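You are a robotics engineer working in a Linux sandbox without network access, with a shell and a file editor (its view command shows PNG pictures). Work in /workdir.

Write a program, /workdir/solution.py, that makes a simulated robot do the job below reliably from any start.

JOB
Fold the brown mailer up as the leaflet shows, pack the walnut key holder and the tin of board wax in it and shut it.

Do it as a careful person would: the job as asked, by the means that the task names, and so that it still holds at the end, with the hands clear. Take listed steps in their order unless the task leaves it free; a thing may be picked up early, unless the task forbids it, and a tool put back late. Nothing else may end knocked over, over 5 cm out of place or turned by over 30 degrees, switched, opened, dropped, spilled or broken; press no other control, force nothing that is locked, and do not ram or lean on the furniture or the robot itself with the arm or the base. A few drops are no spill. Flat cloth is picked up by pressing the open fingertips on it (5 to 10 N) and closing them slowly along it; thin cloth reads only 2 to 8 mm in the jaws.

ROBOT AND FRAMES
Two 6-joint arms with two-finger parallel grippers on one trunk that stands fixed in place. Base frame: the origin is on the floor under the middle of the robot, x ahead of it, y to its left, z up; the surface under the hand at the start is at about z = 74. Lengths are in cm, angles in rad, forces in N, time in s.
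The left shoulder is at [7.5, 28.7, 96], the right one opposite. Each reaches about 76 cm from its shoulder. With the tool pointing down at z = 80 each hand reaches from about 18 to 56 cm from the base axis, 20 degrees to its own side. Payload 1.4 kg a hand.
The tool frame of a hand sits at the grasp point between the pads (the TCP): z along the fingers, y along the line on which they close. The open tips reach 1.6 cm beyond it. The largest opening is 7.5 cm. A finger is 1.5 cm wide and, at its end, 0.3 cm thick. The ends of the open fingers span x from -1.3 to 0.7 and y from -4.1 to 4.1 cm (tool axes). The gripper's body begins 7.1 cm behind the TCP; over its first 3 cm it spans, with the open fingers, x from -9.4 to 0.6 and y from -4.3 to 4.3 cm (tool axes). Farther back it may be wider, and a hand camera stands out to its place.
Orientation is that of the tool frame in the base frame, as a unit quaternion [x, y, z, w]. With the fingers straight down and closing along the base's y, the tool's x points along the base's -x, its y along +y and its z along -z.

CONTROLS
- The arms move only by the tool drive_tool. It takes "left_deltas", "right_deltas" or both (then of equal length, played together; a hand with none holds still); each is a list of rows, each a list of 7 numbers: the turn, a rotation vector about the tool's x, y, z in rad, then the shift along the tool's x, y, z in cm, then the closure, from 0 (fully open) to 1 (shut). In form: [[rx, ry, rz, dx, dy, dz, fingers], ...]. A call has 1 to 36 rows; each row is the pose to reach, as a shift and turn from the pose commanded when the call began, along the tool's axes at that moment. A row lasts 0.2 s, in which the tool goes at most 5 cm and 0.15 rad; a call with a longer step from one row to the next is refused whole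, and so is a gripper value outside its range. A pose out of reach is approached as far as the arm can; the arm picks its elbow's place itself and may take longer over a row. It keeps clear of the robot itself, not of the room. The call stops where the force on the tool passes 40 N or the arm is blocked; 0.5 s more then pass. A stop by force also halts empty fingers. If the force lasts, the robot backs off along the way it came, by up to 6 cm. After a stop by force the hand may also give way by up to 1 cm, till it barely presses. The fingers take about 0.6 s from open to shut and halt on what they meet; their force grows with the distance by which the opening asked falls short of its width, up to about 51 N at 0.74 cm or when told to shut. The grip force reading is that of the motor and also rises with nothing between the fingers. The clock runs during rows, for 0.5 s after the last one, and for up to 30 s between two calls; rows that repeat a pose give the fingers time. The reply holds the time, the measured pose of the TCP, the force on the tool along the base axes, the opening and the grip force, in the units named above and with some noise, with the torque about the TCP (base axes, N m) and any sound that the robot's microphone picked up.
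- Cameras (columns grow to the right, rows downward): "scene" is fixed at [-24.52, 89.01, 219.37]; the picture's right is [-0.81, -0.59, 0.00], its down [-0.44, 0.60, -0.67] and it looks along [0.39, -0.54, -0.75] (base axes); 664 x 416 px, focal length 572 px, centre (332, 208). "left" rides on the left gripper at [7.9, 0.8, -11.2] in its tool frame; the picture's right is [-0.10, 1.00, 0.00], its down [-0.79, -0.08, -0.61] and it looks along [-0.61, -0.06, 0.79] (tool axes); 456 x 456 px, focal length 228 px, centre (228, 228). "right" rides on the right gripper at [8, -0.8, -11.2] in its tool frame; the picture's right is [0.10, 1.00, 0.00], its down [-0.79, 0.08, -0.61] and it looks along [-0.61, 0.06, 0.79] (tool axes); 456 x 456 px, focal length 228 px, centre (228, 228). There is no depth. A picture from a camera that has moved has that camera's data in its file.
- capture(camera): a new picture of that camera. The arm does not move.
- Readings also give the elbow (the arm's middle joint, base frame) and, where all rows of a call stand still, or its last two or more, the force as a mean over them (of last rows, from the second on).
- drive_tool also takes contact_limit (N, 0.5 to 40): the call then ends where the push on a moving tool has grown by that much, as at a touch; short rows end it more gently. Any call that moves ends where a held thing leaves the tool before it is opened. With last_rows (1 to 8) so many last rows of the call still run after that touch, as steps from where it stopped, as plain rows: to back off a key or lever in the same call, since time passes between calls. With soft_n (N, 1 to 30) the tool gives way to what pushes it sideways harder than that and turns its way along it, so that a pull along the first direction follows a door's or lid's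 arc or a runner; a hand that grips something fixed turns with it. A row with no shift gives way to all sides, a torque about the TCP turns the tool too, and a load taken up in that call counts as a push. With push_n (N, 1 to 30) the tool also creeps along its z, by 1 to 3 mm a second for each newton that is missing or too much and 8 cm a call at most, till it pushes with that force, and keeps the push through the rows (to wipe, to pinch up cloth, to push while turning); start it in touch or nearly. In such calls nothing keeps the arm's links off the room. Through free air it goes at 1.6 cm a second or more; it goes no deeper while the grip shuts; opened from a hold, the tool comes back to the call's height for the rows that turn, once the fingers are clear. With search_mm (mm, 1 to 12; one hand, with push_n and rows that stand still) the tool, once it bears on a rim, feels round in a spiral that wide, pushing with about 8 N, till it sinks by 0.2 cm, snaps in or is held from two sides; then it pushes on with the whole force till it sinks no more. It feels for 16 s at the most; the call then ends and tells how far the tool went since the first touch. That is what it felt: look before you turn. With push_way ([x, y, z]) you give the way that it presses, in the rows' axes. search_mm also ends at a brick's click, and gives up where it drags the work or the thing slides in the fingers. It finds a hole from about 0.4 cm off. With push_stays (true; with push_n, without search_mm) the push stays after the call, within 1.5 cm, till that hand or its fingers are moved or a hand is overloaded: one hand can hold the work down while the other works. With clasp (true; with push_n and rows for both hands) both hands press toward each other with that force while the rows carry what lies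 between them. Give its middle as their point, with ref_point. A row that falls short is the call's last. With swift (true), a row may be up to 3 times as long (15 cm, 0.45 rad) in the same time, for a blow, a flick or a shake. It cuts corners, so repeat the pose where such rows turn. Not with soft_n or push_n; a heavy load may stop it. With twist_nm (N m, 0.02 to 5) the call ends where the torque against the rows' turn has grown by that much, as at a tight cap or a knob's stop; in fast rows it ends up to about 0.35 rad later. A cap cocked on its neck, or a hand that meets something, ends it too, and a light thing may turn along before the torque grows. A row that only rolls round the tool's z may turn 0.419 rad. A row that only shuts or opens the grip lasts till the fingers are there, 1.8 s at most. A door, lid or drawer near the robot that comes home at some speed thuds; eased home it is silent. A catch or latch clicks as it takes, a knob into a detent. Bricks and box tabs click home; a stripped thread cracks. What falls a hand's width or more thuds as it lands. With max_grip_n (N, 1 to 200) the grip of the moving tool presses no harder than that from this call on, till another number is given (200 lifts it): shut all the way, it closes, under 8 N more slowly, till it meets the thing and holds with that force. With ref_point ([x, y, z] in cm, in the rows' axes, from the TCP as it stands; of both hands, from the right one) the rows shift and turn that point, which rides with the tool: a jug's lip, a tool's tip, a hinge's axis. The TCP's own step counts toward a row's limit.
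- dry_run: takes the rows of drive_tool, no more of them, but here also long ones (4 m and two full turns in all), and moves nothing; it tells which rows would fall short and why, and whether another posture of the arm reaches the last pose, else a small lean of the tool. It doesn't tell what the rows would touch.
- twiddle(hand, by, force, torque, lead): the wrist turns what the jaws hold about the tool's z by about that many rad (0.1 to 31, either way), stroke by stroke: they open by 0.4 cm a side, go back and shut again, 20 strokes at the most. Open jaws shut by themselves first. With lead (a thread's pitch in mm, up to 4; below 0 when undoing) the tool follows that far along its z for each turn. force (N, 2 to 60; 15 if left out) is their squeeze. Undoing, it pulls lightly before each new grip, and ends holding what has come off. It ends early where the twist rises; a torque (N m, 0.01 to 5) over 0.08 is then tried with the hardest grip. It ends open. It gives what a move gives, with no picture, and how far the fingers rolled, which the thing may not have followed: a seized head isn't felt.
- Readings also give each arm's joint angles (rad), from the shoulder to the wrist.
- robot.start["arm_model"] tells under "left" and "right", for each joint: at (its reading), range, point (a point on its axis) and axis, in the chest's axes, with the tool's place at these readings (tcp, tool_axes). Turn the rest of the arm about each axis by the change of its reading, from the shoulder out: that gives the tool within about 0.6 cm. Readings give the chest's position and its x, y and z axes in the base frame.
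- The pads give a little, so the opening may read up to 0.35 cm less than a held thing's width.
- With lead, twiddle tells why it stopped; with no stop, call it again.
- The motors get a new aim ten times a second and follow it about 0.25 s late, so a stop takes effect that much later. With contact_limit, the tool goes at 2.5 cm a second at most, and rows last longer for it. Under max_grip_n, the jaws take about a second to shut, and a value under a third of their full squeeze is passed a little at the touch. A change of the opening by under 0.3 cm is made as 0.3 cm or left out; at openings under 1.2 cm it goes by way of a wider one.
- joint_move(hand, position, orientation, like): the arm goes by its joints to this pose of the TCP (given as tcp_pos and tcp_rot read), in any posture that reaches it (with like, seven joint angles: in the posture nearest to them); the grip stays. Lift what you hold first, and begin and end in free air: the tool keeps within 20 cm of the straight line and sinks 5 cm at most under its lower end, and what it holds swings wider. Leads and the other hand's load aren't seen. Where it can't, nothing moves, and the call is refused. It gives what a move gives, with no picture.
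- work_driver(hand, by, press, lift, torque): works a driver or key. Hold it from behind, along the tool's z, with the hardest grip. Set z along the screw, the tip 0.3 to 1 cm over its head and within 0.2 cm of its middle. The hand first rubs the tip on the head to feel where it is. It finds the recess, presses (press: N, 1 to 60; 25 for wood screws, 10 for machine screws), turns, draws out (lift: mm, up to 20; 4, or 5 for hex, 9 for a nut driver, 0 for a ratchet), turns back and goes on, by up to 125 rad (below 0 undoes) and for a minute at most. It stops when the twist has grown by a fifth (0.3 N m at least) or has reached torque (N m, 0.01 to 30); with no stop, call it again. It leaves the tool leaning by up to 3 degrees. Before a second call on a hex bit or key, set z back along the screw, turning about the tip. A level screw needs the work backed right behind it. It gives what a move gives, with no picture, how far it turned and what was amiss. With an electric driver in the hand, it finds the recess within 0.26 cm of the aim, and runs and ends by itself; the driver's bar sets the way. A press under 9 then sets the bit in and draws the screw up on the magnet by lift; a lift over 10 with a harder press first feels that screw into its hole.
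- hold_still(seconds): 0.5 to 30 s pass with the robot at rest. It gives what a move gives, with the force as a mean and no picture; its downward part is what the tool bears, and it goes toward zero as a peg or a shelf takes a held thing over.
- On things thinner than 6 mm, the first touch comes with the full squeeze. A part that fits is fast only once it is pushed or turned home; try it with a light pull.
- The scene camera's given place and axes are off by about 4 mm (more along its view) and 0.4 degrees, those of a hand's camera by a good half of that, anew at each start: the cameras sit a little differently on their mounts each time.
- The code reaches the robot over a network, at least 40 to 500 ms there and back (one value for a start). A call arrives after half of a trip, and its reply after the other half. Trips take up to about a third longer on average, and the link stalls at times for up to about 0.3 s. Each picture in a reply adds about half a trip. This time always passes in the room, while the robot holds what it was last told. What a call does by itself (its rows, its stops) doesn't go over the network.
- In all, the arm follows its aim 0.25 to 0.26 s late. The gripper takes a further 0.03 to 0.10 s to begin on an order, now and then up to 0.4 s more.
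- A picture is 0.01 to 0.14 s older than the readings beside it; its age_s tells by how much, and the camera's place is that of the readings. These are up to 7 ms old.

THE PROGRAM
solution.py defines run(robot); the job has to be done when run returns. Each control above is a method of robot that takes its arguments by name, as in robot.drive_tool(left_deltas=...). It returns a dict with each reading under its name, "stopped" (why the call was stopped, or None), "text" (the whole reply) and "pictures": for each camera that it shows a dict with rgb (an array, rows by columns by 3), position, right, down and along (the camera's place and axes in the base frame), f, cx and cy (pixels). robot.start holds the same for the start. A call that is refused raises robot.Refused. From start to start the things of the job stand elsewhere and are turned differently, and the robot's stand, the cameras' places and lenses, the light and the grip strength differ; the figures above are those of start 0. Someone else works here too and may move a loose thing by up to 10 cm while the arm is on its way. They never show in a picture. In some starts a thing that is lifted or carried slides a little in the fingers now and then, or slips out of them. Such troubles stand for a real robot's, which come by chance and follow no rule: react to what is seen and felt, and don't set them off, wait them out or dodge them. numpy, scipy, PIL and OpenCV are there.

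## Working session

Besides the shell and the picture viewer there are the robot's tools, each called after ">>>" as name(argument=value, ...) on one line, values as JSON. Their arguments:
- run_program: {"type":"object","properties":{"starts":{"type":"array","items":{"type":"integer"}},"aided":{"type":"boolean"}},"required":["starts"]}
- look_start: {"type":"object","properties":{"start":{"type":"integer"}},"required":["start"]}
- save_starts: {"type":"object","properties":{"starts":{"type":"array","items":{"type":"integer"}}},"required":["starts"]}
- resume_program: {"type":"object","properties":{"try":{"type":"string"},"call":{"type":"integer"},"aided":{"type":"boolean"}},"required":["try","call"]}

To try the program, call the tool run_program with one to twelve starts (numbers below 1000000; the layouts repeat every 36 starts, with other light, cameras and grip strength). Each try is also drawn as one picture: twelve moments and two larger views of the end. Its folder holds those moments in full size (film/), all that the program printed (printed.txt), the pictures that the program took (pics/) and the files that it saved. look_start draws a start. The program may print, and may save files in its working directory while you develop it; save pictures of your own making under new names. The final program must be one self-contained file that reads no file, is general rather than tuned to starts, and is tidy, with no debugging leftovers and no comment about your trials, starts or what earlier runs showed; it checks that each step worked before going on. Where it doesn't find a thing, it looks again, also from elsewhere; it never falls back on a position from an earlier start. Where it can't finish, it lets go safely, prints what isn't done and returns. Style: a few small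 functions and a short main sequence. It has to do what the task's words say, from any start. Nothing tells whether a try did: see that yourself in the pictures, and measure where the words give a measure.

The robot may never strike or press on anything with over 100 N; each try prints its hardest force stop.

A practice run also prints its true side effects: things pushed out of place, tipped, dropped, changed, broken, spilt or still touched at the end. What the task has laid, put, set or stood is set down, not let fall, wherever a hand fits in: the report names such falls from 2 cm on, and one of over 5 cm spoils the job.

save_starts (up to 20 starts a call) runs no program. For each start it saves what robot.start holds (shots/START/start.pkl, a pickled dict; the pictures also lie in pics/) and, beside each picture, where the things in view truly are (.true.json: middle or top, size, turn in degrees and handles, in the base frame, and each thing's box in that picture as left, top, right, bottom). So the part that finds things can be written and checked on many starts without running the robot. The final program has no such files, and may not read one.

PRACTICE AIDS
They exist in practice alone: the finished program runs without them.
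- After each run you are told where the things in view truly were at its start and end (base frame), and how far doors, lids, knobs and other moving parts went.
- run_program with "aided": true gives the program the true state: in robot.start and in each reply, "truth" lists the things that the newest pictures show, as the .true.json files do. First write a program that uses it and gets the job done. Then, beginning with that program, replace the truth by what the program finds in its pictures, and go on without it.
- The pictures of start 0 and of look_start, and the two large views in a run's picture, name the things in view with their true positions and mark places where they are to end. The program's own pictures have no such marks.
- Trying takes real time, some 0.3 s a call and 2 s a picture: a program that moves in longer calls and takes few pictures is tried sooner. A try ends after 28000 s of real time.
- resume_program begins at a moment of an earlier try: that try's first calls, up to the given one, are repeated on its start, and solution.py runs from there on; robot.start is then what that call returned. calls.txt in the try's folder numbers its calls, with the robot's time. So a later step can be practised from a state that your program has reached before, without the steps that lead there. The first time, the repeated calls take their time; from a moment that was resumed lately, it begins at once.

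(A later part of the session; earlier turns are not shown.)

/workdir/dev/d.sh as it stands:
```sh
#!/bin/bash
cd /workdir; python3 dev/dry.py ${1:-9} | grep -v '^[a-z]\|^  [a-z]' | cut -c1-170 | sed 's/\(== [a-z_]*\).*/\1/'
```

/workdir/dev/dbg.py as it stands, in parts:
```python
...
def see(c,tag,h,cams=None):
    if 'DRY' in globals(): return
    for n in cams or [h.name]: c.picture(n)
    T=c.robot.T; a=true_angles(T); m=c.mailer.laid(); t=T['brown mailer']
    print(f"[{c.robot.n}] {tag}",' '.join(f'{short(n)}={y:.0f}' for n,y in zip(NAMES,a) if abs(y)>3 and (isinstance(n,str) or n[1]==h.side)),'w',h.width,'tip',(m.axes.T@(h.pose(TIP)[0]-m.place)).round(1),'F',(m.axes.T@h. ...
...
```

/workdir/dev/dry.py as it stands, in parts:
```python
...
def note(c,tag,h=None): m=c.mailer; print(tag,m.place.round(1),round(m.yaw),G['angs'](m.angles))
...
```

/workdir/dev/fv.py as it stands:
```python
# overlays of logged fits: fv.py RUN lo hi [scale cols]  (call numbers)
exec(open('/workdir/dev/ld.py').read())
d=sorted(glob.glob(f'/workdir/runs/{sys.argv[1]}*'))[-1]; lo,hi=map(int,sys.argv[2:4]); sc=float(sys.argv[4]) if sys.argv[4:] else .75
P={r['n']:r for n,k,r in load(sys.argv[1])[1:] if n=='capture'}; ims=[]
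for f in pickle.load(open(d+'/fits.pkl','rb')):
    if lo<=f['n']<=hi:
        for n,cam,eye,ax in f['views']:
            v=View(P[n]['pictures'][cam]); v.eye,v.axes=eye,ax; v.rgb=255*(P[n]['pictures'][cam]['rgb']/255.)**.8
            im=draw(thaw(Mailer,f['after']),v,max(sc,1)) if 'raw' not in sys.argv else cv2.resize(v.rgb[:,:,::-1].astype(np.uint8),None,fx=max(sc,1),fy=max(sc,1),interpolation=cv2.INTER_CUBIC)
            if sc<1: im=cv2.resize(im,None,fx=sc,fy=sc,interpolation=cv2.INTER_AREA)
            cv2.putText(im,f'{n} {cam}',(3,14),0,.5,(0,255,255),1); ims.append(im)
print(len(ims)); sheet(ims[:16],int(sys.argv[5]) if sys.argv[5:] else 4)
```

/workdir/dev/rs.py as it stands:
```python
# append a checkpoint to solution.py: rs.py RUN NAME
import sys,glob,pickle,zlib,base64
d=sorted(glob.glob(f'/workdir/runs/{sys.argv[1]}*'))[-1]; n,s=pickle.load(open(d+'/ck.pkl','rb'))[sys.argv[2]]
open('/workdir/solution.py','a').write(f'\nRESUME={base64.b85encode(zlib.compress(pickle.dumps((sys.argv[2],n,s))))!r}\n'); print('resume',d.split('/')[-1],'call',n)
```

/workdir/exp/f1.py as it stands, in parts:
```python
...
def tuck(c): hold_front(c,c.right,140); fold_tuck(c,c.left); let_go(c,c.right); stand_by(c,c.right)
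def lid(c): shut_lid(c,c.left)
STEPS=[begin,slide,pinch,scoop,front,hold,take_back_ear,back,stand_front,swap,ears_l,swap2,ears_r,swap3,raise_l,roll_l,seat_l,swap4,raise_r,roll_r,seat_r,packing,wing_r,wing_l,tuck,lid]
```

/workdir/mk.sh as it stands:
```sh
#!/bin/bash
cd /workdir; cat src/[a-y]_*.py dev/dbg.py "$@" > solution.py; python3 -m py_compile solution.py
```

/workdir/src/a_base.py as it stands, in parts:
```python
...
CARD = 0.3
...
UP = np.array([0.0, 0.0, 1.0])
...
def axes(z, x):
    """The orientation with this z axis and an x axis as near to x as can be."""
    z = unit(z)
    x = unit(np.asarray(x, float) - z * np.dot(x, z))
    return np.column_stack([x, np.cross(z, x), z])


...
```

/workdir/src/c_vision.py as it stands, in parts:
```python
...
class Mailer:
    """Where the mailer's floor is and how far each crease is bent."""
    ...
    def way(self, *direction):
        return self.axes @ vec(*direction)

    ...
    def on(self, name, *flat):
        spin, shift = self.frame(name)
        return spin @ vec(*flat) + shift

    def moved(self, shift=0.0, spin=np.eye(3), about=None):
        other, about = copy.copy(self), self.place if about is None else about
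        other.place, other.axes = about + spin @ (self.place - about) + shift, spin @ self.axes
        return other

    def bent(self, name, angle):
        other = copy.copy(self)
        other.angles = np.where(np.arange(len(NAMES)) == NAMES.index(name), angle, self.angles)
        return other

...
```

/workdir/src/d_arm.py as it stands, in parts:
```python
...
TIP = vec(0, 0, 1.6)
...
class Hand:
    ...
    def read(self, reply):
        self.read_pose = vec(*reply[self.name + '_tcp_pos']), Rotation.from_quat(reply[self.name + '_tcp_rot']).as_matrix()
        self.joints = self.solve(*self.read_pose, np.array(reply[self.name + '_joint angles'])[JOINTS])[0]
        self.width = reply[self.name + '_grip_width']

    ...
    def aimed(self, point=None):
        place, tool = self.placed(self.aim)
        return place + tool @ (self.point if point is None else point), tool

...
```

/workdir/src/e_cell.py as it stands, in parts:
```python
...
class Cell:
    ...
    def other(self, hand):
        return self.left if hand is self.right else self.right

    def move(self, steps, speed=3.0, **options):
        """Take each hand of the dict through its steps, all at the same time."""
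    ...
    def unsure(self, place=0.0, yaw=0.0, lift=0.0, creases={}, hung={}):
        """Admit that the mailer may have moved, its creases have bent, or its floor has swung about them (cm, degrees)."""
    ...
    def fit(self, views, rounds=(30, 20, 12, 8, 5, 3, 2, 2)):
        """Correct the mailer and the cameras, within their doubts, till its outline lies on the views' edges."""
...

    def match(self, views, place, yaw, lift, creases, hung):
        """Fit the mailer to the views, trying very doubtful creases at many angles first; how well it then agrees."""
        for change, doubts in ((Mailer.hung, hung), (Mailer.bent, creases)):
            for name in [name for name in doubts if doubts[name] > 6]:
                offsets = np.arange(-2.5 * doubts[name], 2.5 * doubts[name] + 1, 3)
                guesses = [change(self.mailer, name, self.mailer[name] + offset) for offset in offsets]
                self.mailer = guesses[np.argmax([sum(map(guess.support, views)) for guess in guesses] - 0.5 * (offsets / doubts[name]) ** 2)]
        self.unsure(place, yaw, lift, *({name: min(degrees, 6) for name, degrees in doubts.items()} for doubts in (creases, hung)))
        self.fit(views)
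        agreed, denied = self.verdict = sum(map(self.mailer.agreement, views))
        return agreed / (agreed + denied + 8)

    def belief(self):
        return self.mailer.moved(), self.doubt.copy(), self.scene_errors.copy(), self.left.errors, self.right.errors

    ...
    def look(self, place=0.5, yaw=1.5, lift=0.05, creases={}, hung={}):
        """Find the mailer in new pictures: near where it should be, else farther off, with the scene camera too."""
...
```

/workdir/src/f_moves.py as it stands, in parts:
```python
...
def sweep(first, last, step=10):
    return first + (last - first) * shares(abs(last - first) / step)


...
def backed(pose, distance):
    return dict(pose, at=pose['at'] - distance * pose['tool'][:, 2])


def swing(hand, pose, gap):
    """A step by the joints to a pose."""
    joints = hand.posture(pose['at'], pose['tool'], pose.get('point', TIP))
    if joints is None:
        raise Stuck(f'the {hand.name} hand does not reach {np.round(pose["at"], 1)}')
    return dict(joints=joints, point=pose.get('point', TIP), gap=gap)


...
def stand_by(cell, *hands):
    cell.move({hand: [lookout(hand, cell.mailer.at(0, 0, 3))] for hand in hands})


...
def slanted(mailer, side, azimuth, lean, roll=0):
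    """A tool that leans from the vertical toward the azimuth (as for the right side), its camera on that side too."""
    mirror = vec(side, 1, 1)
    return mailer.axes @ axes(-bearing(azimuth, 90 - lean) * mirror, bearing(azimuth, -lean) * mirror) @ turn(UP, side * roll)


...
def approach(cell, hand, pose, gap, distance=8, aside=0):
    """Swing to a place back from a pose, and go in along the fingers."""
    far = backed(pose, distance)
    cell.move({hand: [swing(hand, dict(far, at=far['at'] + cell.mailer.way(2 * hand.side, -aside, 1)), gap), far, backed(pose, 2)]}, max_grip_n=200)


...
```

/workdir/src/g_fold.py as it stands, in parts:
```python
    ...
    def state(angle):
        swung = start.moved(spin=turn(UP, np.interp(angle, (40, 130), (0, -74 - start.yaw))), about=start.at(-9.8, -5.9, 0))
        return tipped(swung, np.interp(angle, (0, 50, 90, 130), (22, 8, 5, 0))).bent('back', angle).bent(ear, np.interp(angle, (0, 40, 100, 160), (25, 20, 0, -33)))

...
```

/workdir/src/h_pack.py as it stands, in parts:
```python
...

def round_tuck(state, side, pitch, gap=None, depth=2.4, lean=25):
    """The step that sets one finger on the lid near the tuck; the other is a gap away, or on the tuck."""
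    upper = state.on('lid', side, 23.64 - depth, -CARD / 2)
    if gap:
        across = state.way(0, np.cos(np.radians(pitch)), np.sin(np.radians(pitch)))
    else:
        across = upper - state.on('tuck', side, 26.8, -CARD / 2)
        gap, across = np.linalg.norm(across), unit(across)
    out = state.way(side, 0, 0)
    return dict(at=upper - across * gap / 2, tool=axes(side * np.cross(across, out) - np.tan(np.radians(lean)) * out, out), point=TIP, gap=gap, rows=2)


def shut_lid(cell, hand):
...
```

View /workdir/view/a.png

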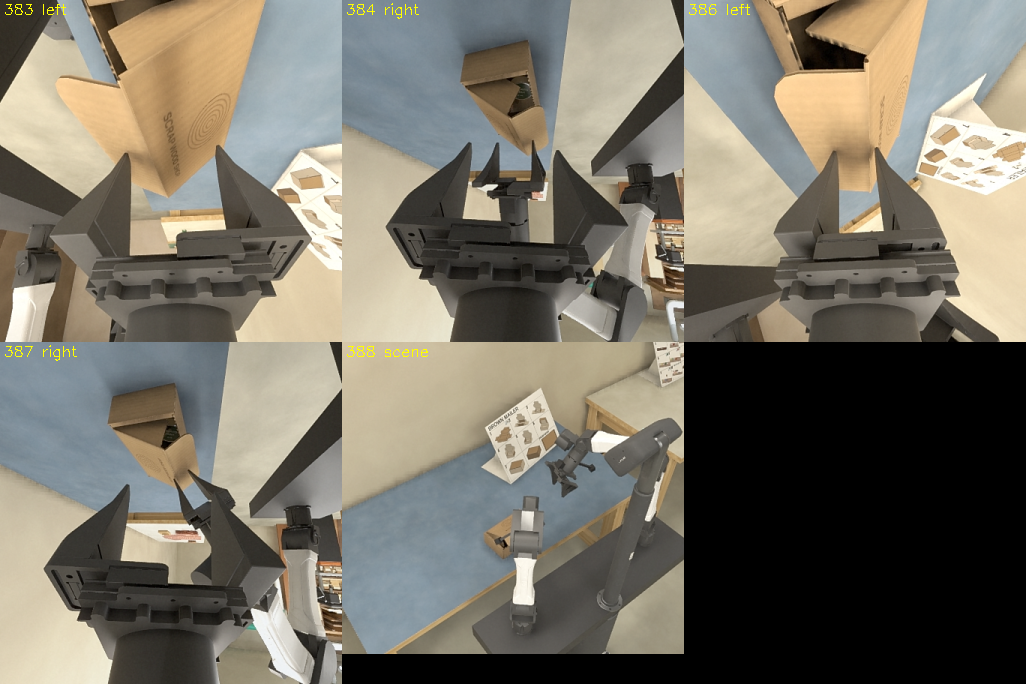

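```bash
cd /workdir; python3 dev/fv.py 062 384 387 0.9 2
```

```text
4
```

View /workdir/view/a.png

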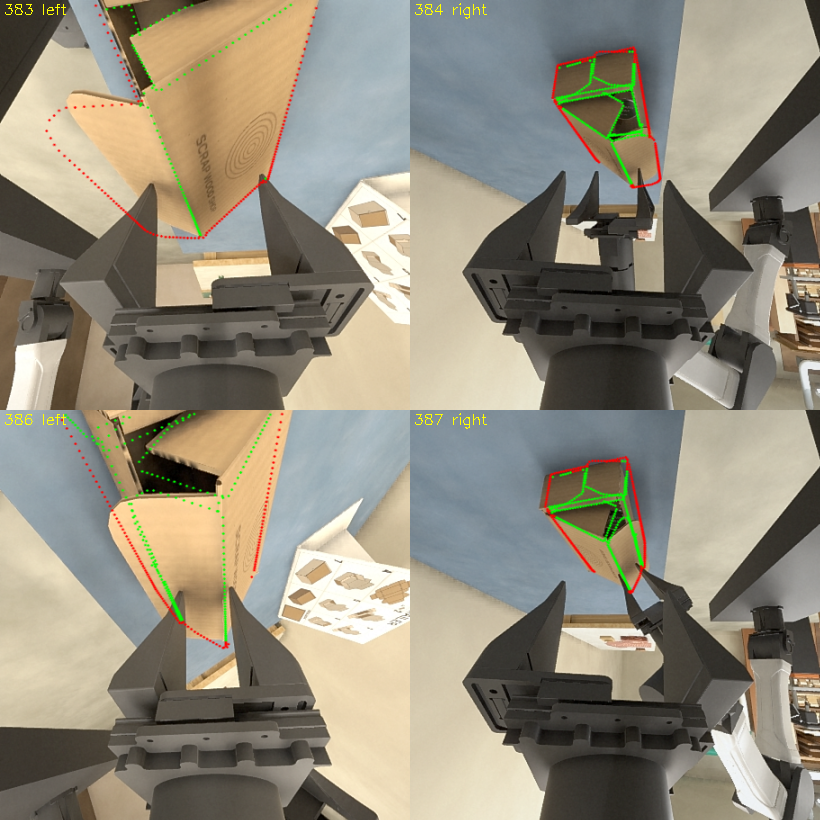

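```bash
cd /workdir; python3 - <<'E'
p='/workdir/src/e_cell.py'; s=open(p).read()
a=s.index("    def match("); b=s.index("    def belief(")
s=s[:a]+'''    def scan(self, views, expected, creases, hung):
        """Set each very doubtful crease to the angle that the views bear out best; the largest change."""
        before = self.mailer.angles
        for change, doubts in ((Mailer.hung, hung), (Mailer.bent, creases)):
            for name in [name for name in doubts if doubts[name] > 6]:
                angles = np.r_[self.mailer[name], expected[name] + np.arange(-2.5 * doubts[name], 2.5 * doubts[name] + 1, 3)]
                guesses = [change(self.mailer, name, angle) for angle in angles]
                self.mailer = guesses[np.argmax([sum(map(guess.support, views)) for guess in guesses] - 0.5 * ((angles - expected[name]) / doubts[name]) ** 2)]
        return np.abs(self.mailer.angles - before).max()

    def match(self, views, place, yaw, lift, creases, hung):
        """Fit the mailer to the views; how well it then agrees with them."""
        expected, doubt = self.mailer.moved(), self.doubt
        for again in range(3):
            if self.scan(views, expected, creases, hung) < 4 and again:
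                break
            self.doubt = doubt.copy()
            self.unsure(place, yaw, lift, *({name: min(degrees, 6) for name, degrees in doubts.items()} for doubts in (creases, hung)))
            self.fit(views)
        agreed, denied = self.verdict = sum(map(self.mailer.agreement, views))
        return agreed / (agreed + denied + 8)

'''+s[b:]
open(p,'w').write(s)
p='/workdir/src/h_pack.py'; s=open(p).read()
s=s[:s.index("def round_tuck")]+'''def round_tuck(state, side, panel, pitch, gap):
    """The step that sets one finger on the tuck or on the lid, the other lying a gap away across their crease."""
    across, out = state.way(0, np.cos(np.radians(pitch)), np.sin(np.radians(pitch))), state.way(side, 0, 0)
    at = state.on('tuck', side, 26.6, -0.3) + across * gap / 2 if panel == 'tuck' else state.on('lid', side, 21.2, -CARD / 2) - across * gap / 2
    return dict(at=at, tool=axes(side * np.cross(across, out) - 0.47 * out, out), point=TIP, gap=gap, rows=2)


def lower_lid(cell, hand):
    """Press down on the tuck till the lid is half shut, with the wings going in."""
    start = cell.mailer
    states = [start.bent('tuck', start['tuck'] - 15)] + [start.bent('tuck', start['tuck'] + 10).bent('lid', a) for a in sweep(start['lid'] - 8, 50)]
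    steps = [round_tuck(state, hand.side, 'tuck', np.interp(state['lid'], (0, 50), (8, 0)), 7.5) for state in states]
    cell.move({hand: [swing(hand, backed(steps[0], 4), 7.5)] + steps}, 1.5, max_grip_n=200)
    cell.mailer = states[-1]
    cell.look(1, 3, creases={'lid': 8, 'tuck': 8})


def stop_behind(cell, hand):
    """Set the shut fingers against the back wall, so that the box can't slide away."""
    pose = dict(at=cell.mailer.at(2.5 * hand.side, 6.9, 3), tool=slanted(cell.mailer, hand.side, 0, 30), point=TIP)
    approach(cell, hand, dict(pose, at=pose['at'] + cell.mailer.way(0, 1.5, 0)), 0, 10)
    cell.move({hand: [pose]}, 1)


def tuck_in(cell, hand):
    """Bend the tuck in behind the front wall, and bring the lid down after it."""
    side, stop, start = hand.side, cell.other(hand), cell.mailer

    def bending(lid, tuck):
        step = round_tuck(start.bent('lid', lid).bent('tuck', tuck), side, 'tuck', max(lid + tuck / 2 - 90, 0), np.interp(tuck, (65, 115), (5.2, 3.5)))
        return dict(step, push=start.way(0, np.interp(tuck, (70, 110), (0, 3)), 0))

    cell.move({hand: [bending(np.interp(a, (65, 115), (50, 56)), a) for a in sweep(start['tuck'] - 5, 117, 7)], stop: [dict(push=start.way(0, -2, 0), rows=12)]}, 1.5)
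    cell.mailer = start.bent('lid', 56).bent('tuck', 105)
    cell.look(creases={'lid': 7, 'tuck': 15})
    cell.note('pinched', hand)
    cell.move({hand: [bending(a, 117) for a in sweep(56, 72, 5)]}, 1.5)
    cell.see('in', hand, ('left', 'right'))
    cell.move({hand: [dict(round_tuck(start.bent('lid', 72), side, 'lid', 15, 7.5), rows=4)] + [round_tuck(start.bent('lid', a), side, 'lid', 15, 7.5) for a in sweep(72, 90, 5)]}, 1.5)
    cell.see('shut', hand, ('left', 'right'))
    cell.move({hand: [dict(push=-force * UP, rows=4) for force in (5, 12, 20)]})
    cell.see('pressed', hand, ('left', 'right'))
    cell.move({hand: [dict(rows=3), dict(at=hand.aimed()[0] + 8 * UP)], stop: [dict(at=stop.aimed()[0] + start.way(0, 2, 0)), dict(at=stop.aimed()[0] + start.way(4 * stop.side, 2, 10))]})
    cell.mailer = start.bent('lid', 90).bent('tuck', 90)
    stand_by(cell, hand, stop)
    cell.look(creases={'lid': 15})
'''
open(p,'w').write(s)
p='/workdir/exp/f1.py'; s=open(p).read()
s=s.replace("def lid(c): shut_lid(c,c.left)","def lid(c): lower_lid(c,c.left); c.note('lowered',c.left); stop_behind(c,c.right); tuck_in(c,c.left)")
open(p,'w').write(s)
E
./mk.sh exp/f1.py; python3 dev/rs.py 062 tuck; dev/d.sh
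```

```text
resume 062_start9 call 380
   !! l card -1.2 fing:tuck lid:1397 lower_lid:1254
   !! arms -2.6  lid:1397 stop_behind:1262 approach:858
   !! arms -0.2  lid:1397 stop_behind:1263
   !! arms 0.3  lid:1397 tuck_in:1274
   !! l card -1.0 fing:tuck lid:1397 tuck_in:1280
   !! l card -1.0 fing:tuck lid:1397 tuck_in:1282
STUCK the right hand does not reach [52.9 -0.2 87.1] [ 0.47  1.31  0.14  1.47  1.08 -1.11] ['lid:1397', 'tuck_in:1284', 'move:13', 'plan:524']
```

```bash
cd /workdir; wc -l src/*.py dev/dbg.py exp/f1.py; cat mk.sh; cat src/a_base.py src/b_model.py
```

```text
   53 src/a_base.py
   94 src/b_model.py
  204 src/c_vision.py
   32 src/c_wares.py
  177 src/d_arm.py
  170 src/e_cell.py
  165 src/f_moves.py
  231 src/g_fold.py
  161 src/h_pack.py
   73 dev/dbg.py
   38 exp/f1.py
 1398 total
#!/bin/bash
cd /workdir; cat src/[a-y]_*.py dev/dbg.py "$@" > solution.py; python3 -m py_compile solution.py
import copy
import re

import cv2
import numpy as np
from scipy.spatial.transform import Rotation

TABLE = 74.0
CARD = 0.3
WALL = 0.67  # between the two halves of a side wall
UP = np.array([0.0, 0.0, 1.0])


def vec(*v):
    return np.array(v, float)


def unit(v):
    v = np.asarray(v, float)
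    return v / np.linalg.norm(v)


def skew(a):
    return np.array([[0, -a[2], a[1]], [a[2], 0, -a[0]], [-a[1], a[0], 0]])


def rot(rotvec):
    return cv2.Rodrigues(np.asarray(rotvec, float))[0]


def rotvec(matrix):
    return Rotation.from_matrix(matrix).as_rotvec()


def turn(axis, degrees):
    return rot(unit(axis) * np.radians(degrees))


def axes(z, x):
    """The orientation with this z axis and an x axis as near to x as can be."""
    z = unit(z)
    x = unit(np.asarray(x, float) - z * np.dot(x, z))
    return np.column_stack([x, np.cross(z, x), z])


def bearing(azimuth, elevation=0.0):
    return turn(UP, azimuth) @ turn((0, -1, 0), elevation)[:, 0]


def wrapped(degrees):
    return (degrees + 180) % 360 - 180


# The mailer, laid flat: u to the right, v toward the lid, from the middle of its floor.
def both_sides(half):
    return half + [(-u, v) for u, v in half[::-1]]


def flat_panels():
    """name: (parent, a point of the crease, the way from the crease into the panel, outline)"""
    notch = [(np.sin(a), -12.2 + np.cos(a)) for a in np.radians([15, 45, 70, 90])]
    panels = {
        'floor': (None, None, None, both_sides([(9.82, -5.9), (9.82, 5.9)])),
        'front': ('floor', (0, -5.9), (0, -1), both_sides(notch + [(9.48, -12.2), (9.48, -5.9)])),
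        'back': ('floor', (0, 5.9), (0, 1), both_sides([(9.48, 5.9), (9.48, 12.19)])),
        'lid': ('back', (0, 12.19), (0, 1), both_sides([(8.68, 12.19), (8.68, 23.64)])),
        'tuck': ('lid', (0, 23.64), (0, 1), both_sides([(8.33, 23.64), (8.33, 27.4), (7.65, 28.7), (6.3, 29.25)])),
    }
    ear = [(9.48, 6.25), (14.6, 6.25), (15.0, 6.65), (15.0, 10.45), (12.5, 11.77), (9.48, 12.0)]
    tabs = [(22.9, -4), (23.15, -4), (23.15, -2), (22.9, -2), (22.9, 2), (23.15, 2), (23.15, 4), (22.9, 4)]
    sided = {
        'front ear': ('front', 9.48, [(u, -v) for u, v in ear]),
        'back ear': ('back', 9.48, ear),
        'outer': ('floor', 9.82, [(9.82, -6.03), (16.13, -6.03), (16.13, 6.03), (9.82, 6.03)]),
        'top': ('outer', 16.13, [(16.13, -5.6), (16.8, -5.6), (16.8, 5.6), (16.13, 5.6)]),
        'inner': ('top', 16.8, [(16.8, -5.6), (22.9, -5.35)] + tabs + [(22.9, 5.35), (16.8, 5.6)]),
        'wing': ('lid', 8.68, [(8.68, 12.35), (10.6, 13.1), (12.6, 14.85), (14.15, 17.2), (14.15, 20.95), (8.68, 22.95)]),
    }
    for side in (1, -1):
        for name, (parent, crease, outline) in sided.items():
            parent = parent if parent in panels else (parent, side)
            panels[name, side] = (parent, (side * crease, 0), (side, 0), [(side * u, v) for u, v in outline])
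    return panels


PANELS = flat_panels()
NAMES = list(PANELS)
SLOTS = [[(s * u, c + v) for u, v in ((8.97, -1.2), (8.97, 1.2), (9.33, 1.2), (9.33, -1.2))] for s in (1, -1) for c in (3, -3)]
GRID, GRID_CORNER = 20, vec(-25, -14)


def panel_map():
    grid = np.full((45 * GRID, 50 * GRID), -1, np.int32)
    for index, outline in [(i, p[3]) for i, p in enumerate(PANELS.values())] + [(-1, s) for s in SLOTS]:
        cv2.fillPoly(grid, [np.int32((outline - GRID_CORNER) * GRID * 16)], index, shift=4)
    return grid


PANEL_MAP = panel_map()


def panel_at(flat):
    cell = np.clip(np.round((flat[..., :2] - GRID_CORNER) * GRID), 0, vec(*PANEL_MAP.shape[::-1]) - 1).astype(int)
    return PANEL_MAP[cell[..., 1], cell[..., 0]]


def edge_samples(step=0.4):
    """Points along all panels' outlines: panel, flat place, outward normal, and whether on a crease."""
    rows = []
    for index, outline in [(i, p[3]) for i, p in enumerate(PANELS.values())] + [(0, s) for s in SLOTS]:
        for a, b in zip(np.array(outline), np.roll(outline, -1, 0)):
            count = int(np.linalg.norm(b - a) / step)
            for k in range(count):
                point, normal = a + (b - a) * (k + 0.5) / count, unit(b - a)[::-1] * (1, -1)
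                if panel_at(point + 0.1 * normal) == index:
                    normal = -normal
                beyond = panel_at(point + 0.1 * normal)
                if beyond < index:
                    rows.append((index, *point, 0, *normal, 0, beyond >= 0))
    rows = np.array(rows)
    return rows[:, 0].astype(int), rows[:, 1:4], rows[:, 4:7], rows[:, 7] > 0


EDGE_PANEL, EDGE_POINT, EDGE_NORMAL, EDGE_CREASE = edge_samples()


def panel_poses(angles):
    """Each panel's turn and shift from flat, in the floor's frame, at these crease angles (degrees)."""
    turns, shifts = [np.eye(3)], [np.zeros(3)]
    for (parent, point, way, _), angle in list(zip(PANELS.values(), angles))[1:]:
        i, point, bend = NAMES.index(parent), vec(*point, 0), turn(np.cross(vec(*way, 0), UP), angle)
        turns.append(turns[i] @ bend)
        shifts.append(shifts[i] + turns[i] @ (point - bend @ point))
    return np.array(turns), np.array(shifts)


def first_hit(poses, eye, rays):
    """The panel that each ray meets first (-1: none), and how many ray lengths away."""
    turns, shifts = poses
    origin = np.einsum('pji,pj->pi', turns, eye - shifts)[:, None]
    way = np.einsum('pji,nj->pni', turns, rays)
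    reach = -origin[..., 2] / np.where(np.abs(way[..., 2]) < 1e-9, 1e-9, way[..., 2])
    hit = (panel_at(origin + way * reach[..., None]) == np.arange(len(turns))[:, None]) & (reach > 0)
    reach = np.where(hit, reach, np.inf)
    return np.where(hit.any(0), reach.argmin(0), -1), reach.min(0)
```

```bash
cd /workdir; cat src/d_arm.py src/e_cell.py
```

```text
JOINTS = [0, 1, 3, 4, 5, 6]
STIFFNESS = vec(8000, 8000, 8000, 1000, 1000, 1000)  # N cm per rad, of the motors
GIVE = vec(0.1, 0.06, 0.06, 0.1, 0.1, 0.1)  # how much more each joint yields than its motor reads
LAG = vec(0.0045, 0.015, 0.009, 0.009, 0.01, 0.008)  # rad by which friction holds each joint back
TIP = vec(0, 0, 1.6)


class Stuck(Exception):
    """A step can't be done."""


class Hand:
    """One arm: its kinematics, what is known of their errors, and the pose it is aimed at."""

    def __init__(self, start, name):
        model, chest = start['arm_model'][name], vec(*start['chest position'])
        self.name, self.side = name, 1 if name == 'right' else -1
        self.zero, self.limits = np.array(model['at'])[JOINTS], np.array(model['range'])[JOINTS]
        self.pivots, self.hinges = np.array(model['point'])[JOINTS] + chest, np.array([unit(model['axis'][j]) for j in JOINTS])
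        self.home = model['tcp'] + chest, Rotation.from_matrix(np.array(model['tool_axes']).T).as_matrix()
        self.errors = np.zeros(18)  # joint offsets; shift and turn of the camera on its mount; and of the arm's base
        self.errors[16] = -0.014
        self.read(start)
        eye, camera = camera_pose(start['pictures'][name])
        self.mount = self.read_pose[1].T @ (eye - self.read_pose[0]), self.read_pose[1].T @ camera
        self.sent, self.sent_joints, self.play, self.trim = self.read_pose, self.joints, np.zeros(6), np.zeros(6)
        self.aim, self.point, self.push, self.gap = self.true_joints(self.joints), TIP, np.zeros(3), 7.5
        self.hold = None  # the panel in its fingers, and where and how they lie on it

    def read(self, reply):
        self.read_pose = vec(*reply[self.name + '_tcp_pos']), Rotation.from_quat(reply[self.name + '_tcp_rot']).as_matrix()
        self.joints = self.solve(*self.read_pose, np.array(reply[self.name + '_joint angles'])[JOINTS])[0]
        self.width = reply[self.name + '_grip_width']

    def chain(self, joints):
        """The tool's place and axes, and each joint's place and axis."""
        spin, shift, pivots, hinges = np.eye(3), np.zeros(3), [], []
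        for hinge, pivot, angle in zip(self.hinges, self.pivots, joints - self.zero):
            pivots.append(spin @ pivot + shift)
            hinges.append(spin @ hinge)
            bend = rot(hinge * angle)
            spin, shift = spin @ bend, shift + spin @ (pivot - bend @ pivot)
        return spin @ self.home[0] + shift, spin @ self.home[1], np.array(pivots), np.array(hinges)

    def jacobian(self, joints, point=np.zeros(3)):
        place, tool, pivots, hinges = self.chain(joints)
        return np.vstack([np.cross(hinges, place + tool @ point - pivots).T, hinges.T])

    def solve(self, place, tool, joints, margin=-1.0):
        """Joint angles for a tool pose, near the given ones, and by how much it is missed (cm, rad).

        Where a joint would come within the margin of its end, the fingertips keep their place and the tool leans."""
        low, high = self.limits[:, 0] + margin, self.limits[:, 1] - margin
        for _ in range(30):
            at, facing, pivots, hinges = self.chain(joints)
            tip, free = at + facing @ TIP, np.ones(6)
            error, slope = np.r_[place + tool @ TIP - tip, cv2.Rodrigues(tool @ facing.T)[0].ravel()], np.vstack([np.cross(hinges, tip - pivots).T, hinges.T])
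            for _ in range(2):
                weighted = (slope * free).T * vec(1, 1, 1, 16, 16, 16)
                step = np.linalg.solve(weighted @ (slope * free) + 0.02 * np.eye(6), weighted @ error)
                free = free * ~(((joints <= low) & (step < 0)) | ((joints >= high) & (step > 0)))
            joints = np.clip(joints + step * 0.3 / max(0.3, np.abs(step).max()), low, high)
            if np.abs(step).max() < 1e-4:
                break
        return joints, np.linalg.norm(error.reshape(2, 3), axis=1)

    def droop(self, joints):
        """By how much the arm's weight bends its joints beyond the readings."""
        place, tool, pivots, hinges = self.chain(joints)
        weights = [(2, pivots[1:3].mean(0), 13), (3, pivots[2:4].mean(0), 10), (4, pivots[3:5].mean(0), 4.5), (6, place + tool @ vec(-4, 0, -10), 10)]
        torque = sum(-weight * np.cross(hinges, middle - pivots)[:, 2] * (np.arange(6) < count) for count, middle, weight in weights)
        return GIVE * torque / STIFFNESS

    def true_joints(self, joints):
        return joints + self.errors[:6] + self.droop(joints)

    def placed(self, joints):
        """The tool's true pose at these true joint angles."""
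        (place, tool), base = self.chain(joints)[:2], rot(self.errors[15:])
        return self.pivots[1] + self.errors[12:15] + base @ (place - self.pivots[1]), base @ tool

    def reach(self, place, tool, joints):
        """The true joint angles for a true pose of the tool, and whether the arm gets there or nearly."""
        base = rot(-self.errors[15:])
        joints, miss = self.solve(self.pivots[1] + base @ (place - self.errors[12:15] - self.pivots[1]), base @ tool, joints, 0.07)
        return joints, bool(np.all(miss < (0.5, 0.3)))

    def posture(self, at, tool, point=TIP):
        """The joint angles that bring a point of the tool to a pose, or None where there are none."""
        found = [self.reach(at - tool @ vec(*point), tool, vec(0.5, 0.8, 1.2, 0.8, 1.57, roll)) for roll in (0.0, 1.5, -1.5)]
        return min((joints for joints, reached in found if reached), key=lambda joints: np.abs(self.placed(joints)[1] - tool).sum(), default=None)

    def actual(self, joints):
        """The true joint angles at these readings, under the present command."""
        return self.true_joints(joints) - GIVE * (self.sent_joints - joints)

    def pose(self, point=None):
        """Where a point of the tool truly is, and the tool's axes."""
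        place, tool = self.placed(self.actual(self.joints))
        return place + tool @ (self.point if point is None else point), tool

    def aimed(self, point=None):
        place, tool = self.placed(self.aim)
        return place + tool @ (self.point if point is None else point), tool

    def force(self):
        """The force with which the tool's point presses, judged by how far the joints lag."""
        slope = self.jacobian(self.joints, self.point)[:3].T / (LAG * STIFFNESS)[:, None]
        return np.linalg.lstsq(slope, (self.sent_joints - self.trim - self.joints) / LAG, rcond=None)[0]

    def camera(self, joints):
        """The camera's true pose at these readings, and how it changes with the errors."""
        joints, offset = self.actual(joints), self.mount[0] + self.errors[6:9]
        place, tool = self.placed(joints)
        eye, by_base = place + tool @ offset, np.eye(6)
        by_base[:3, 3:] = skew(self.pivots[1] - eye)
        return eye, tool @ rot(self.errors[9:12]) @ self.mount[1], np.hstack([self.jacobian(joints, offset), np.kron(np.eye(2), tool), by_base])

    def command(self, joints, push):
        """The joint angles to ask for, so that the arm truly gets to these and presses with this force."""
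        self.play = np.clip(self.play + (joints - self.aim) / 0.002, -1, 1)
        self.aim, self.push = joints, push
        torque = self.jacobian(joints, self.point)[:3].T @ push
        return 2 * joints - self.true_joints(joints) + (torque / STIFFNESS + 0.8 * LAG * self.play) * (1 + GIVE) + self.trim

    def plan(self, steps, speed):
        """Rows of (joint angles, gap) through the steps: dicts with any of at, tool, point, gap, push, rows, joints."""
        rows = []
        for step in steps:
            self.point, self.gap = vec(*step.get('point', self.point)), step.get('gap', self.gap)
            (place, tool), joints, push = self.aimed(), self.aim, self.push
            if 'joints' in step:
                way = [joints + (step['joints'] - joints) * k for k in shares(np.abs(step['joints'] - joints).max() / 0.04 / speed)]
            else:
                shift, spin = step.get('at', place) - place, rotvec(step.get('tool', tool) @ tool.T)
                way = []
                for k in shares(max(np.linalg.norm(shift) / speed, np.linalg.norm(spin) * 25 / speed, step.get('rows', 1))):
                    facing = rot(spin * k) @ tool
                    joints, reached = self.reach(place + shift * k - facing @ self.point, facing, joints)
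                    if not reached:
                        raise Stuck(f'the {self.name} hand does not reach {np.round(place + shift * k, 1)} {joints}')
                    way.append(joints)
            more = vec(*step.get('push', (0, 0, 0))) - push
            rows += [(self.command(q, push + more * k), self.gap) for q, k in zip(way, shares(len(way)))]
        return self.spaced(rows)

    def spaced(self, rows):
        """The rows, with more put between those that are too far apart."""
        spaced, last = [], self.sent_joints
        for joints, gap in rows:
            change = self.jacobian((joints + last) / 2) @ (joints - last)
            parts = shares(max(np.linalg.norm(change[:3]) / 4.4, np.linalg.norm(change[3:]) / 0.13))
            spaced += [(last + (joints - last) * k, gap) for k in parts]
            last = joints
        return spaced

    def deltas(self, rows):
        place, tool = self.sent
        poses = [self.chain(joints)[:2] for joints, _ in rows]
        self.sent, self.sent_joints = poses[-1], rows[-1][0]
        return [np.r_[rotvec(tool.T @ facing), tool.T @ (at - place), np.clip(1 - gap / 7.5, 0, 1)].tolist() for (at, facing), (_, gap) in zip(poses, rows)]

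    def resumed(self, rows):
        """The rows that are left, to go on with them from where the arm was stopped."""
        rows = rows or [(self.sent_joints, self.gap)]
        self.sent, self.sent_joints = self.read_pose, self.joints
        return self.spaced(rows)

    def forget_aim(self):
        self.sent, self.sent_joints, self.aim, self.push = self.read_pose, self.joints, self.true_joints(self.joints), np.zeros(3)


def shares(count):
    count = max(1, int(np.ceil(count)))
    return np.arange(1, count + 1) / count


STATE = {'mailer': slice(0, 22), 'left': slice(22, 40), 'right': slice(40, 58), 'scene': slice(58, 64)}
ARM_DOUBT = [0.012, 0.012, 0.012, 0.025, 0.025, 0.06] + [0.25] * 3 + [0.003] * 3 + [0.7, 0.4, 0.2, 0.002, 0.006, 0.002]
PICTURE_DOUBT = vec(0.06, 0.06, 0.06, 0.003, 0.003, 0.003)


class Cell:
    """The robot, and what its pictures have told of the mailer and of its own errors."""

    def __init__(self, robot):
        self.robot = robot
        self.hands = {name: Hand(robot.start, name) for name in ('left', 'right')}
        self.left, self.right = self.hands.values()
        self.scene_errors, self.mailer = np.zeros(6), None
        self.keeps = 0.68  # the share of a hard bend that the creases keep
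        self.doubt = np.diag(np.r_[np.full(22, 1e-4), ARM_DOUBT, ARM_DOUBT, [0.5] * 3, [0.007] * 3] ** 2)

    def other(self, hand):
        return self.left if hand is self.right else self.right

    def move(self, steps, speed=3.0, **options):
        """Take each hand of the dict through its steps, all at the same time."""
        plans = {hand: hand.plan(way, speed) for hand, way in steps.items()}
        plans = {hand: rows + rows[-1:] * 2 for hand, rows in plans.items()}
        while plans:
            count = min(max(map(len, plans.values())), 36)
            deltas = {hand.name + '_deltas': hand.deltas((rows + rows[-1:] * count)[:count]) for hand, rows in plans.items()}
            reply = self.robot.drive_tool(**deltas, **options)
            for hand in self.hands.values():
                hand.read(reply)
            let_slip = re.search(r'row (\d+) \((\w+) hand\): the held thing left', reply['stopped'] or '')
            if let_slip and not self.hands[let_slip[2]].hold:
                plans = {hand: hand.resumed(plans.get(hand, [])[int(let_slip[1]):]) for hand in self.hands.values()}
            elif reply['stopped'] or 'out of reach' in reply['text']:
                for hand in self.hands.values():
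                    hand.forget_aim()
                raise Stuck(reply['stopped'] or [line for line in reply['text'].split('\n') if 'out of reach' in line][0])
            else:
                plans = {hand: rows[count:] for hand, rows in plans.items() if rows[count:]}

    def settle(self, hand, rounds=2, near=0.08):
        """Make up for what friction and weight leave between a free hand and its aim."""
        for _ in range(rounds):
            miss = hand.aim - hand.actual(hand.joints)
            if np.linalg.norm(hand.jacobian(hand.aim, hand.point)[:3] @ miss) < near:
                break
            hand.trim = hand.trim + miss
            self.move({hand: [{}]})

    def unsure(self, place=0.0, yaw=0.0, lift=0.0, creases={}, hung={}):
        """Admit that the mailer may have moved, its creases have bent, or its floor has swung about them (cm, degrees)."""
        spread = np.zeros(len(self.doubt))
        spread[:6] = place, place, lift, lift / 8, lift / 8, np.radians(yaw)
        for name, degrees in creases.items():
            spread[5 + NAMES.index(name)] = np.radians(degrees)
        self.doubt += np.diag(spread ** 2)
        for name, degrees in hung.items():
            (point, axis), way = self.mailer.hinge(name), np.zeros(len(self.doubt))
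            way[:6], way[5 + NAMES.index(name)] = np.r_[np.cross(axis, point - self.mailer.place), -axis], 1
            self.doubt += np.outer(way, way) * np.radians(degrees) ** 2

    def picture(self, camera):
        """A new view, with a function that gives its camera's true pose by what is known of the errors."""
        view = View(self.robot.capture(camera=camera)['pictures'][camera])
        eye, facing = view.eye, view.axes
        if camera == 'scene':
            view.locate = lambda: (eye + self.scene_errors[:3], rot(self.scene_errors[3:]) @ facing, np.eye(6))
        else:
            hand = self.hands[camera]
            tool = facing @ hand.mount[1].T
            joints = hand.solve(eye - tool @ hand.mount[0], tool, hand.joints)[0]
            view.locate = lambda: hand.camera(joints)
        view.camera, (view.eye, view.axes, _) = camera, view.locate()
        return view

    def correct(self, step):
        self.mailer.shift(step[STATE['mailer']])
        self.scene_errors += step[STATE['scene']]
        for name, hand in self.hands.items():
            hand.errors = hand.errors + step[STATE[name]]

    def fit(self, views, rounds=(30, 20, 12, 8, 5, 3, 2, 2)):
        """Correct the mailer and the cameras, within their doubts, till its outline lies on the views' edges."""
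        size = len(self.doubt)
        doubt = np.diag(np.r_[np.zeros(size), np.tile(PICTURE_DOUBT ** 2, len(views))])
        doubt[:size, :size] = self.doubt
        prior, moved = np.linalg.inv(doubt), np.zeros(len(doubt))
        for limit in rounds:
            slopes, offsets = [np.zeros((0, len(doubt)))], [[]]
            for view, own in zip(views, np.arange(size, len(doubt)).reshape(-1, 6)):
                eye, facing, by_errors = view.locate()
                view.eye, view.axes = eye + moved[own[:3]], rot(moved[own[3:]]) @ facing
                points, pixels, normals, panels, behind = self.mailer.edges(view)
                if len(points):
                    rows = np.zeros((len(points), len(doubt)))
                    rows[:, STATE['mailer']], rows[:, own] = self.mailer.slopes(view, points, normals, panels)
                    rows[:, STATE[view.camera]] = rows[:, own] @ by_errors
                    spread = np.clip(1.5 * np.sqrt(np.sum(rows @ doubt * rows, 1)), 2, limit)
                    offset, found = best_offsets(edge_scores(view, pixels, normals, behind, 2 * limit), spread)
                    slopes.append(rows[found])
                    offsets.append(offset[found])
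            slopes, offsets, step = np.vstack(slopes), np.concatenate(offsets), np.zeros(len(doubt))
            for scale in np.geomspace(limit, max(limit / 6, 0.6), 6):
                weighted = slopes.T * (0.15 / scale ** 2 / (1 + ((offsets - slopes @ step) / scale) ** 2) ** 2)
                step = np.linalg.solve(weighted @ slopes + prior, weighted @ offsets - prior @ moved)
            self.correct(step)
            moved += step
        self.doubt = np.linalg.inv(weighted @ slopes + prior)[:size, :size]
        return np.sum(np.abs(offsets - slopes @ step) < 1.2)

    def find_fingertips(self, view):
        """Learn how a hand's camera sits on its mount from where it shows the open fingertips."""
        hand = self.hands[view.camera]
        for side in (1, -1):
            sight = vec(0.52, side * (hand.width / 2 + 0.23), 1.57) - hand.mount[0] - hand.errors[6:9]
            facing = rot(hand.errors[9:12]) @ hand.mount[1]
            x, y, depth = sight @ facing
            guess = view.centre + view.focal * vec(x, y) / depth
            seen = fingertip_pixel(view, guess)
            grad, slope = view.focal / depth * vec((1, 0, -x / depth), (0, 1, -y / depth)) @ facing.T, np.zeros((2, len(self.doubt)))
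            slope[:, STATE[hand.name]][:, 6:12] = np.hstack([-grad, grad @ skew(sight)])
            sureness = np.linalg.inv(slope @ self.doubt @ slope.T + 0.6 * np.eye(2))
            if seen is not None and (seen - guess) @ sureness @ (seen - guess) < 12:
                gain = self.doubt @ slope.T @ sureness
                self.correct(gain @ (seen - guess))
                self.doubt -= gain @ slope @ self.doubt

    def scan(self, views, expected, creases, hung):
        """Set each very doubtful crease to the angle that the views bear out best; the largest change."""
        before = self.mailer.angles
        for change, doubts in ((Mailer.hung, hung), (Mailer.bent, creases)):
            for name in [name for name in doubts if doubts[name] > 6]:
                angles = np.r_[self.mailer[name], expected[name] + np.arange(-2.5 * doubts[name], 2.5 * doubts[name] + 1, 3)]
                guesses = [change(self.mailer, name, angle) for angle in angles]
                self.mailer = guesses[np.argmax([sum(map(guess.support, views)) for guess in guesses] - 0.5 * ((angles - expected[name]) / doubts[name]) ** 2)]
        return np.abs(self.mailer.angles - before).max()

    def match(self, views, place, yaw, lift, creases, hung):
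        """Fit the mailer to the views; how well it then agrees with them."""
        expected, doubt = self.mailer.moved(), self.doubt
        for again in range(3):
            if self.scan(views, expected, creases, hung) < 4 and again:
                break
            self.doubt = doubt.copy()
            self.unsure(place, yaw, lift, *({name: min(degrees, 6) for name, degrees in doubts.items()} for doubts in (creases, hung)))
            self.fit(views)
        agreed, denied = self.verdict = sum(map(self.mailer.agreement, views))
        return agreed / (agreed + denied + 8)

    def belief(self):
        return self.mailer.moved(), self.doubt.copy(), self.scene_errors.copy(), self.left.errors, self.right.errors

    def believe(self, belief):
        self.mailer, self.doubt, self.scene_errors, self.left.errors, self.right.errors = copy.deepcopy(belief)

    def look(self, place=0.5, yaw=1.5, lift=0.05, creases={}, hung={}):
        """Find the mailer in new pictures: near where it should be, else farther off, with the scene camera too."""
        views, expected, tried = [self.picture(camera) for camera in self.hands], self.belief(), []
        if self.match(views, place, yaw, lift, creases, hung) > 0.72:
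            return
        views.append(self.picture('scene'))
        for reach, spin in ((0, 0), (4, 18), (12, 45)):
            self.believe(expected)
            self.mailer = self.mailer.sought(views, reach, spin, 1)
            tried.append((self.match(views, 1, 3, max(lift, 0.3), {**dict.fromkeys(NAMES[1:], 3), **creases}, hung), self.belief()))
            if tried[-1][0] > 0.72:
                return
        share, best = max(tried, key=lambda one: one[0])
        self.believe(best if share > 0.5 else expected)
        if share <= 0.5:
            raise Stuck('the mailer is not where it should be')
```

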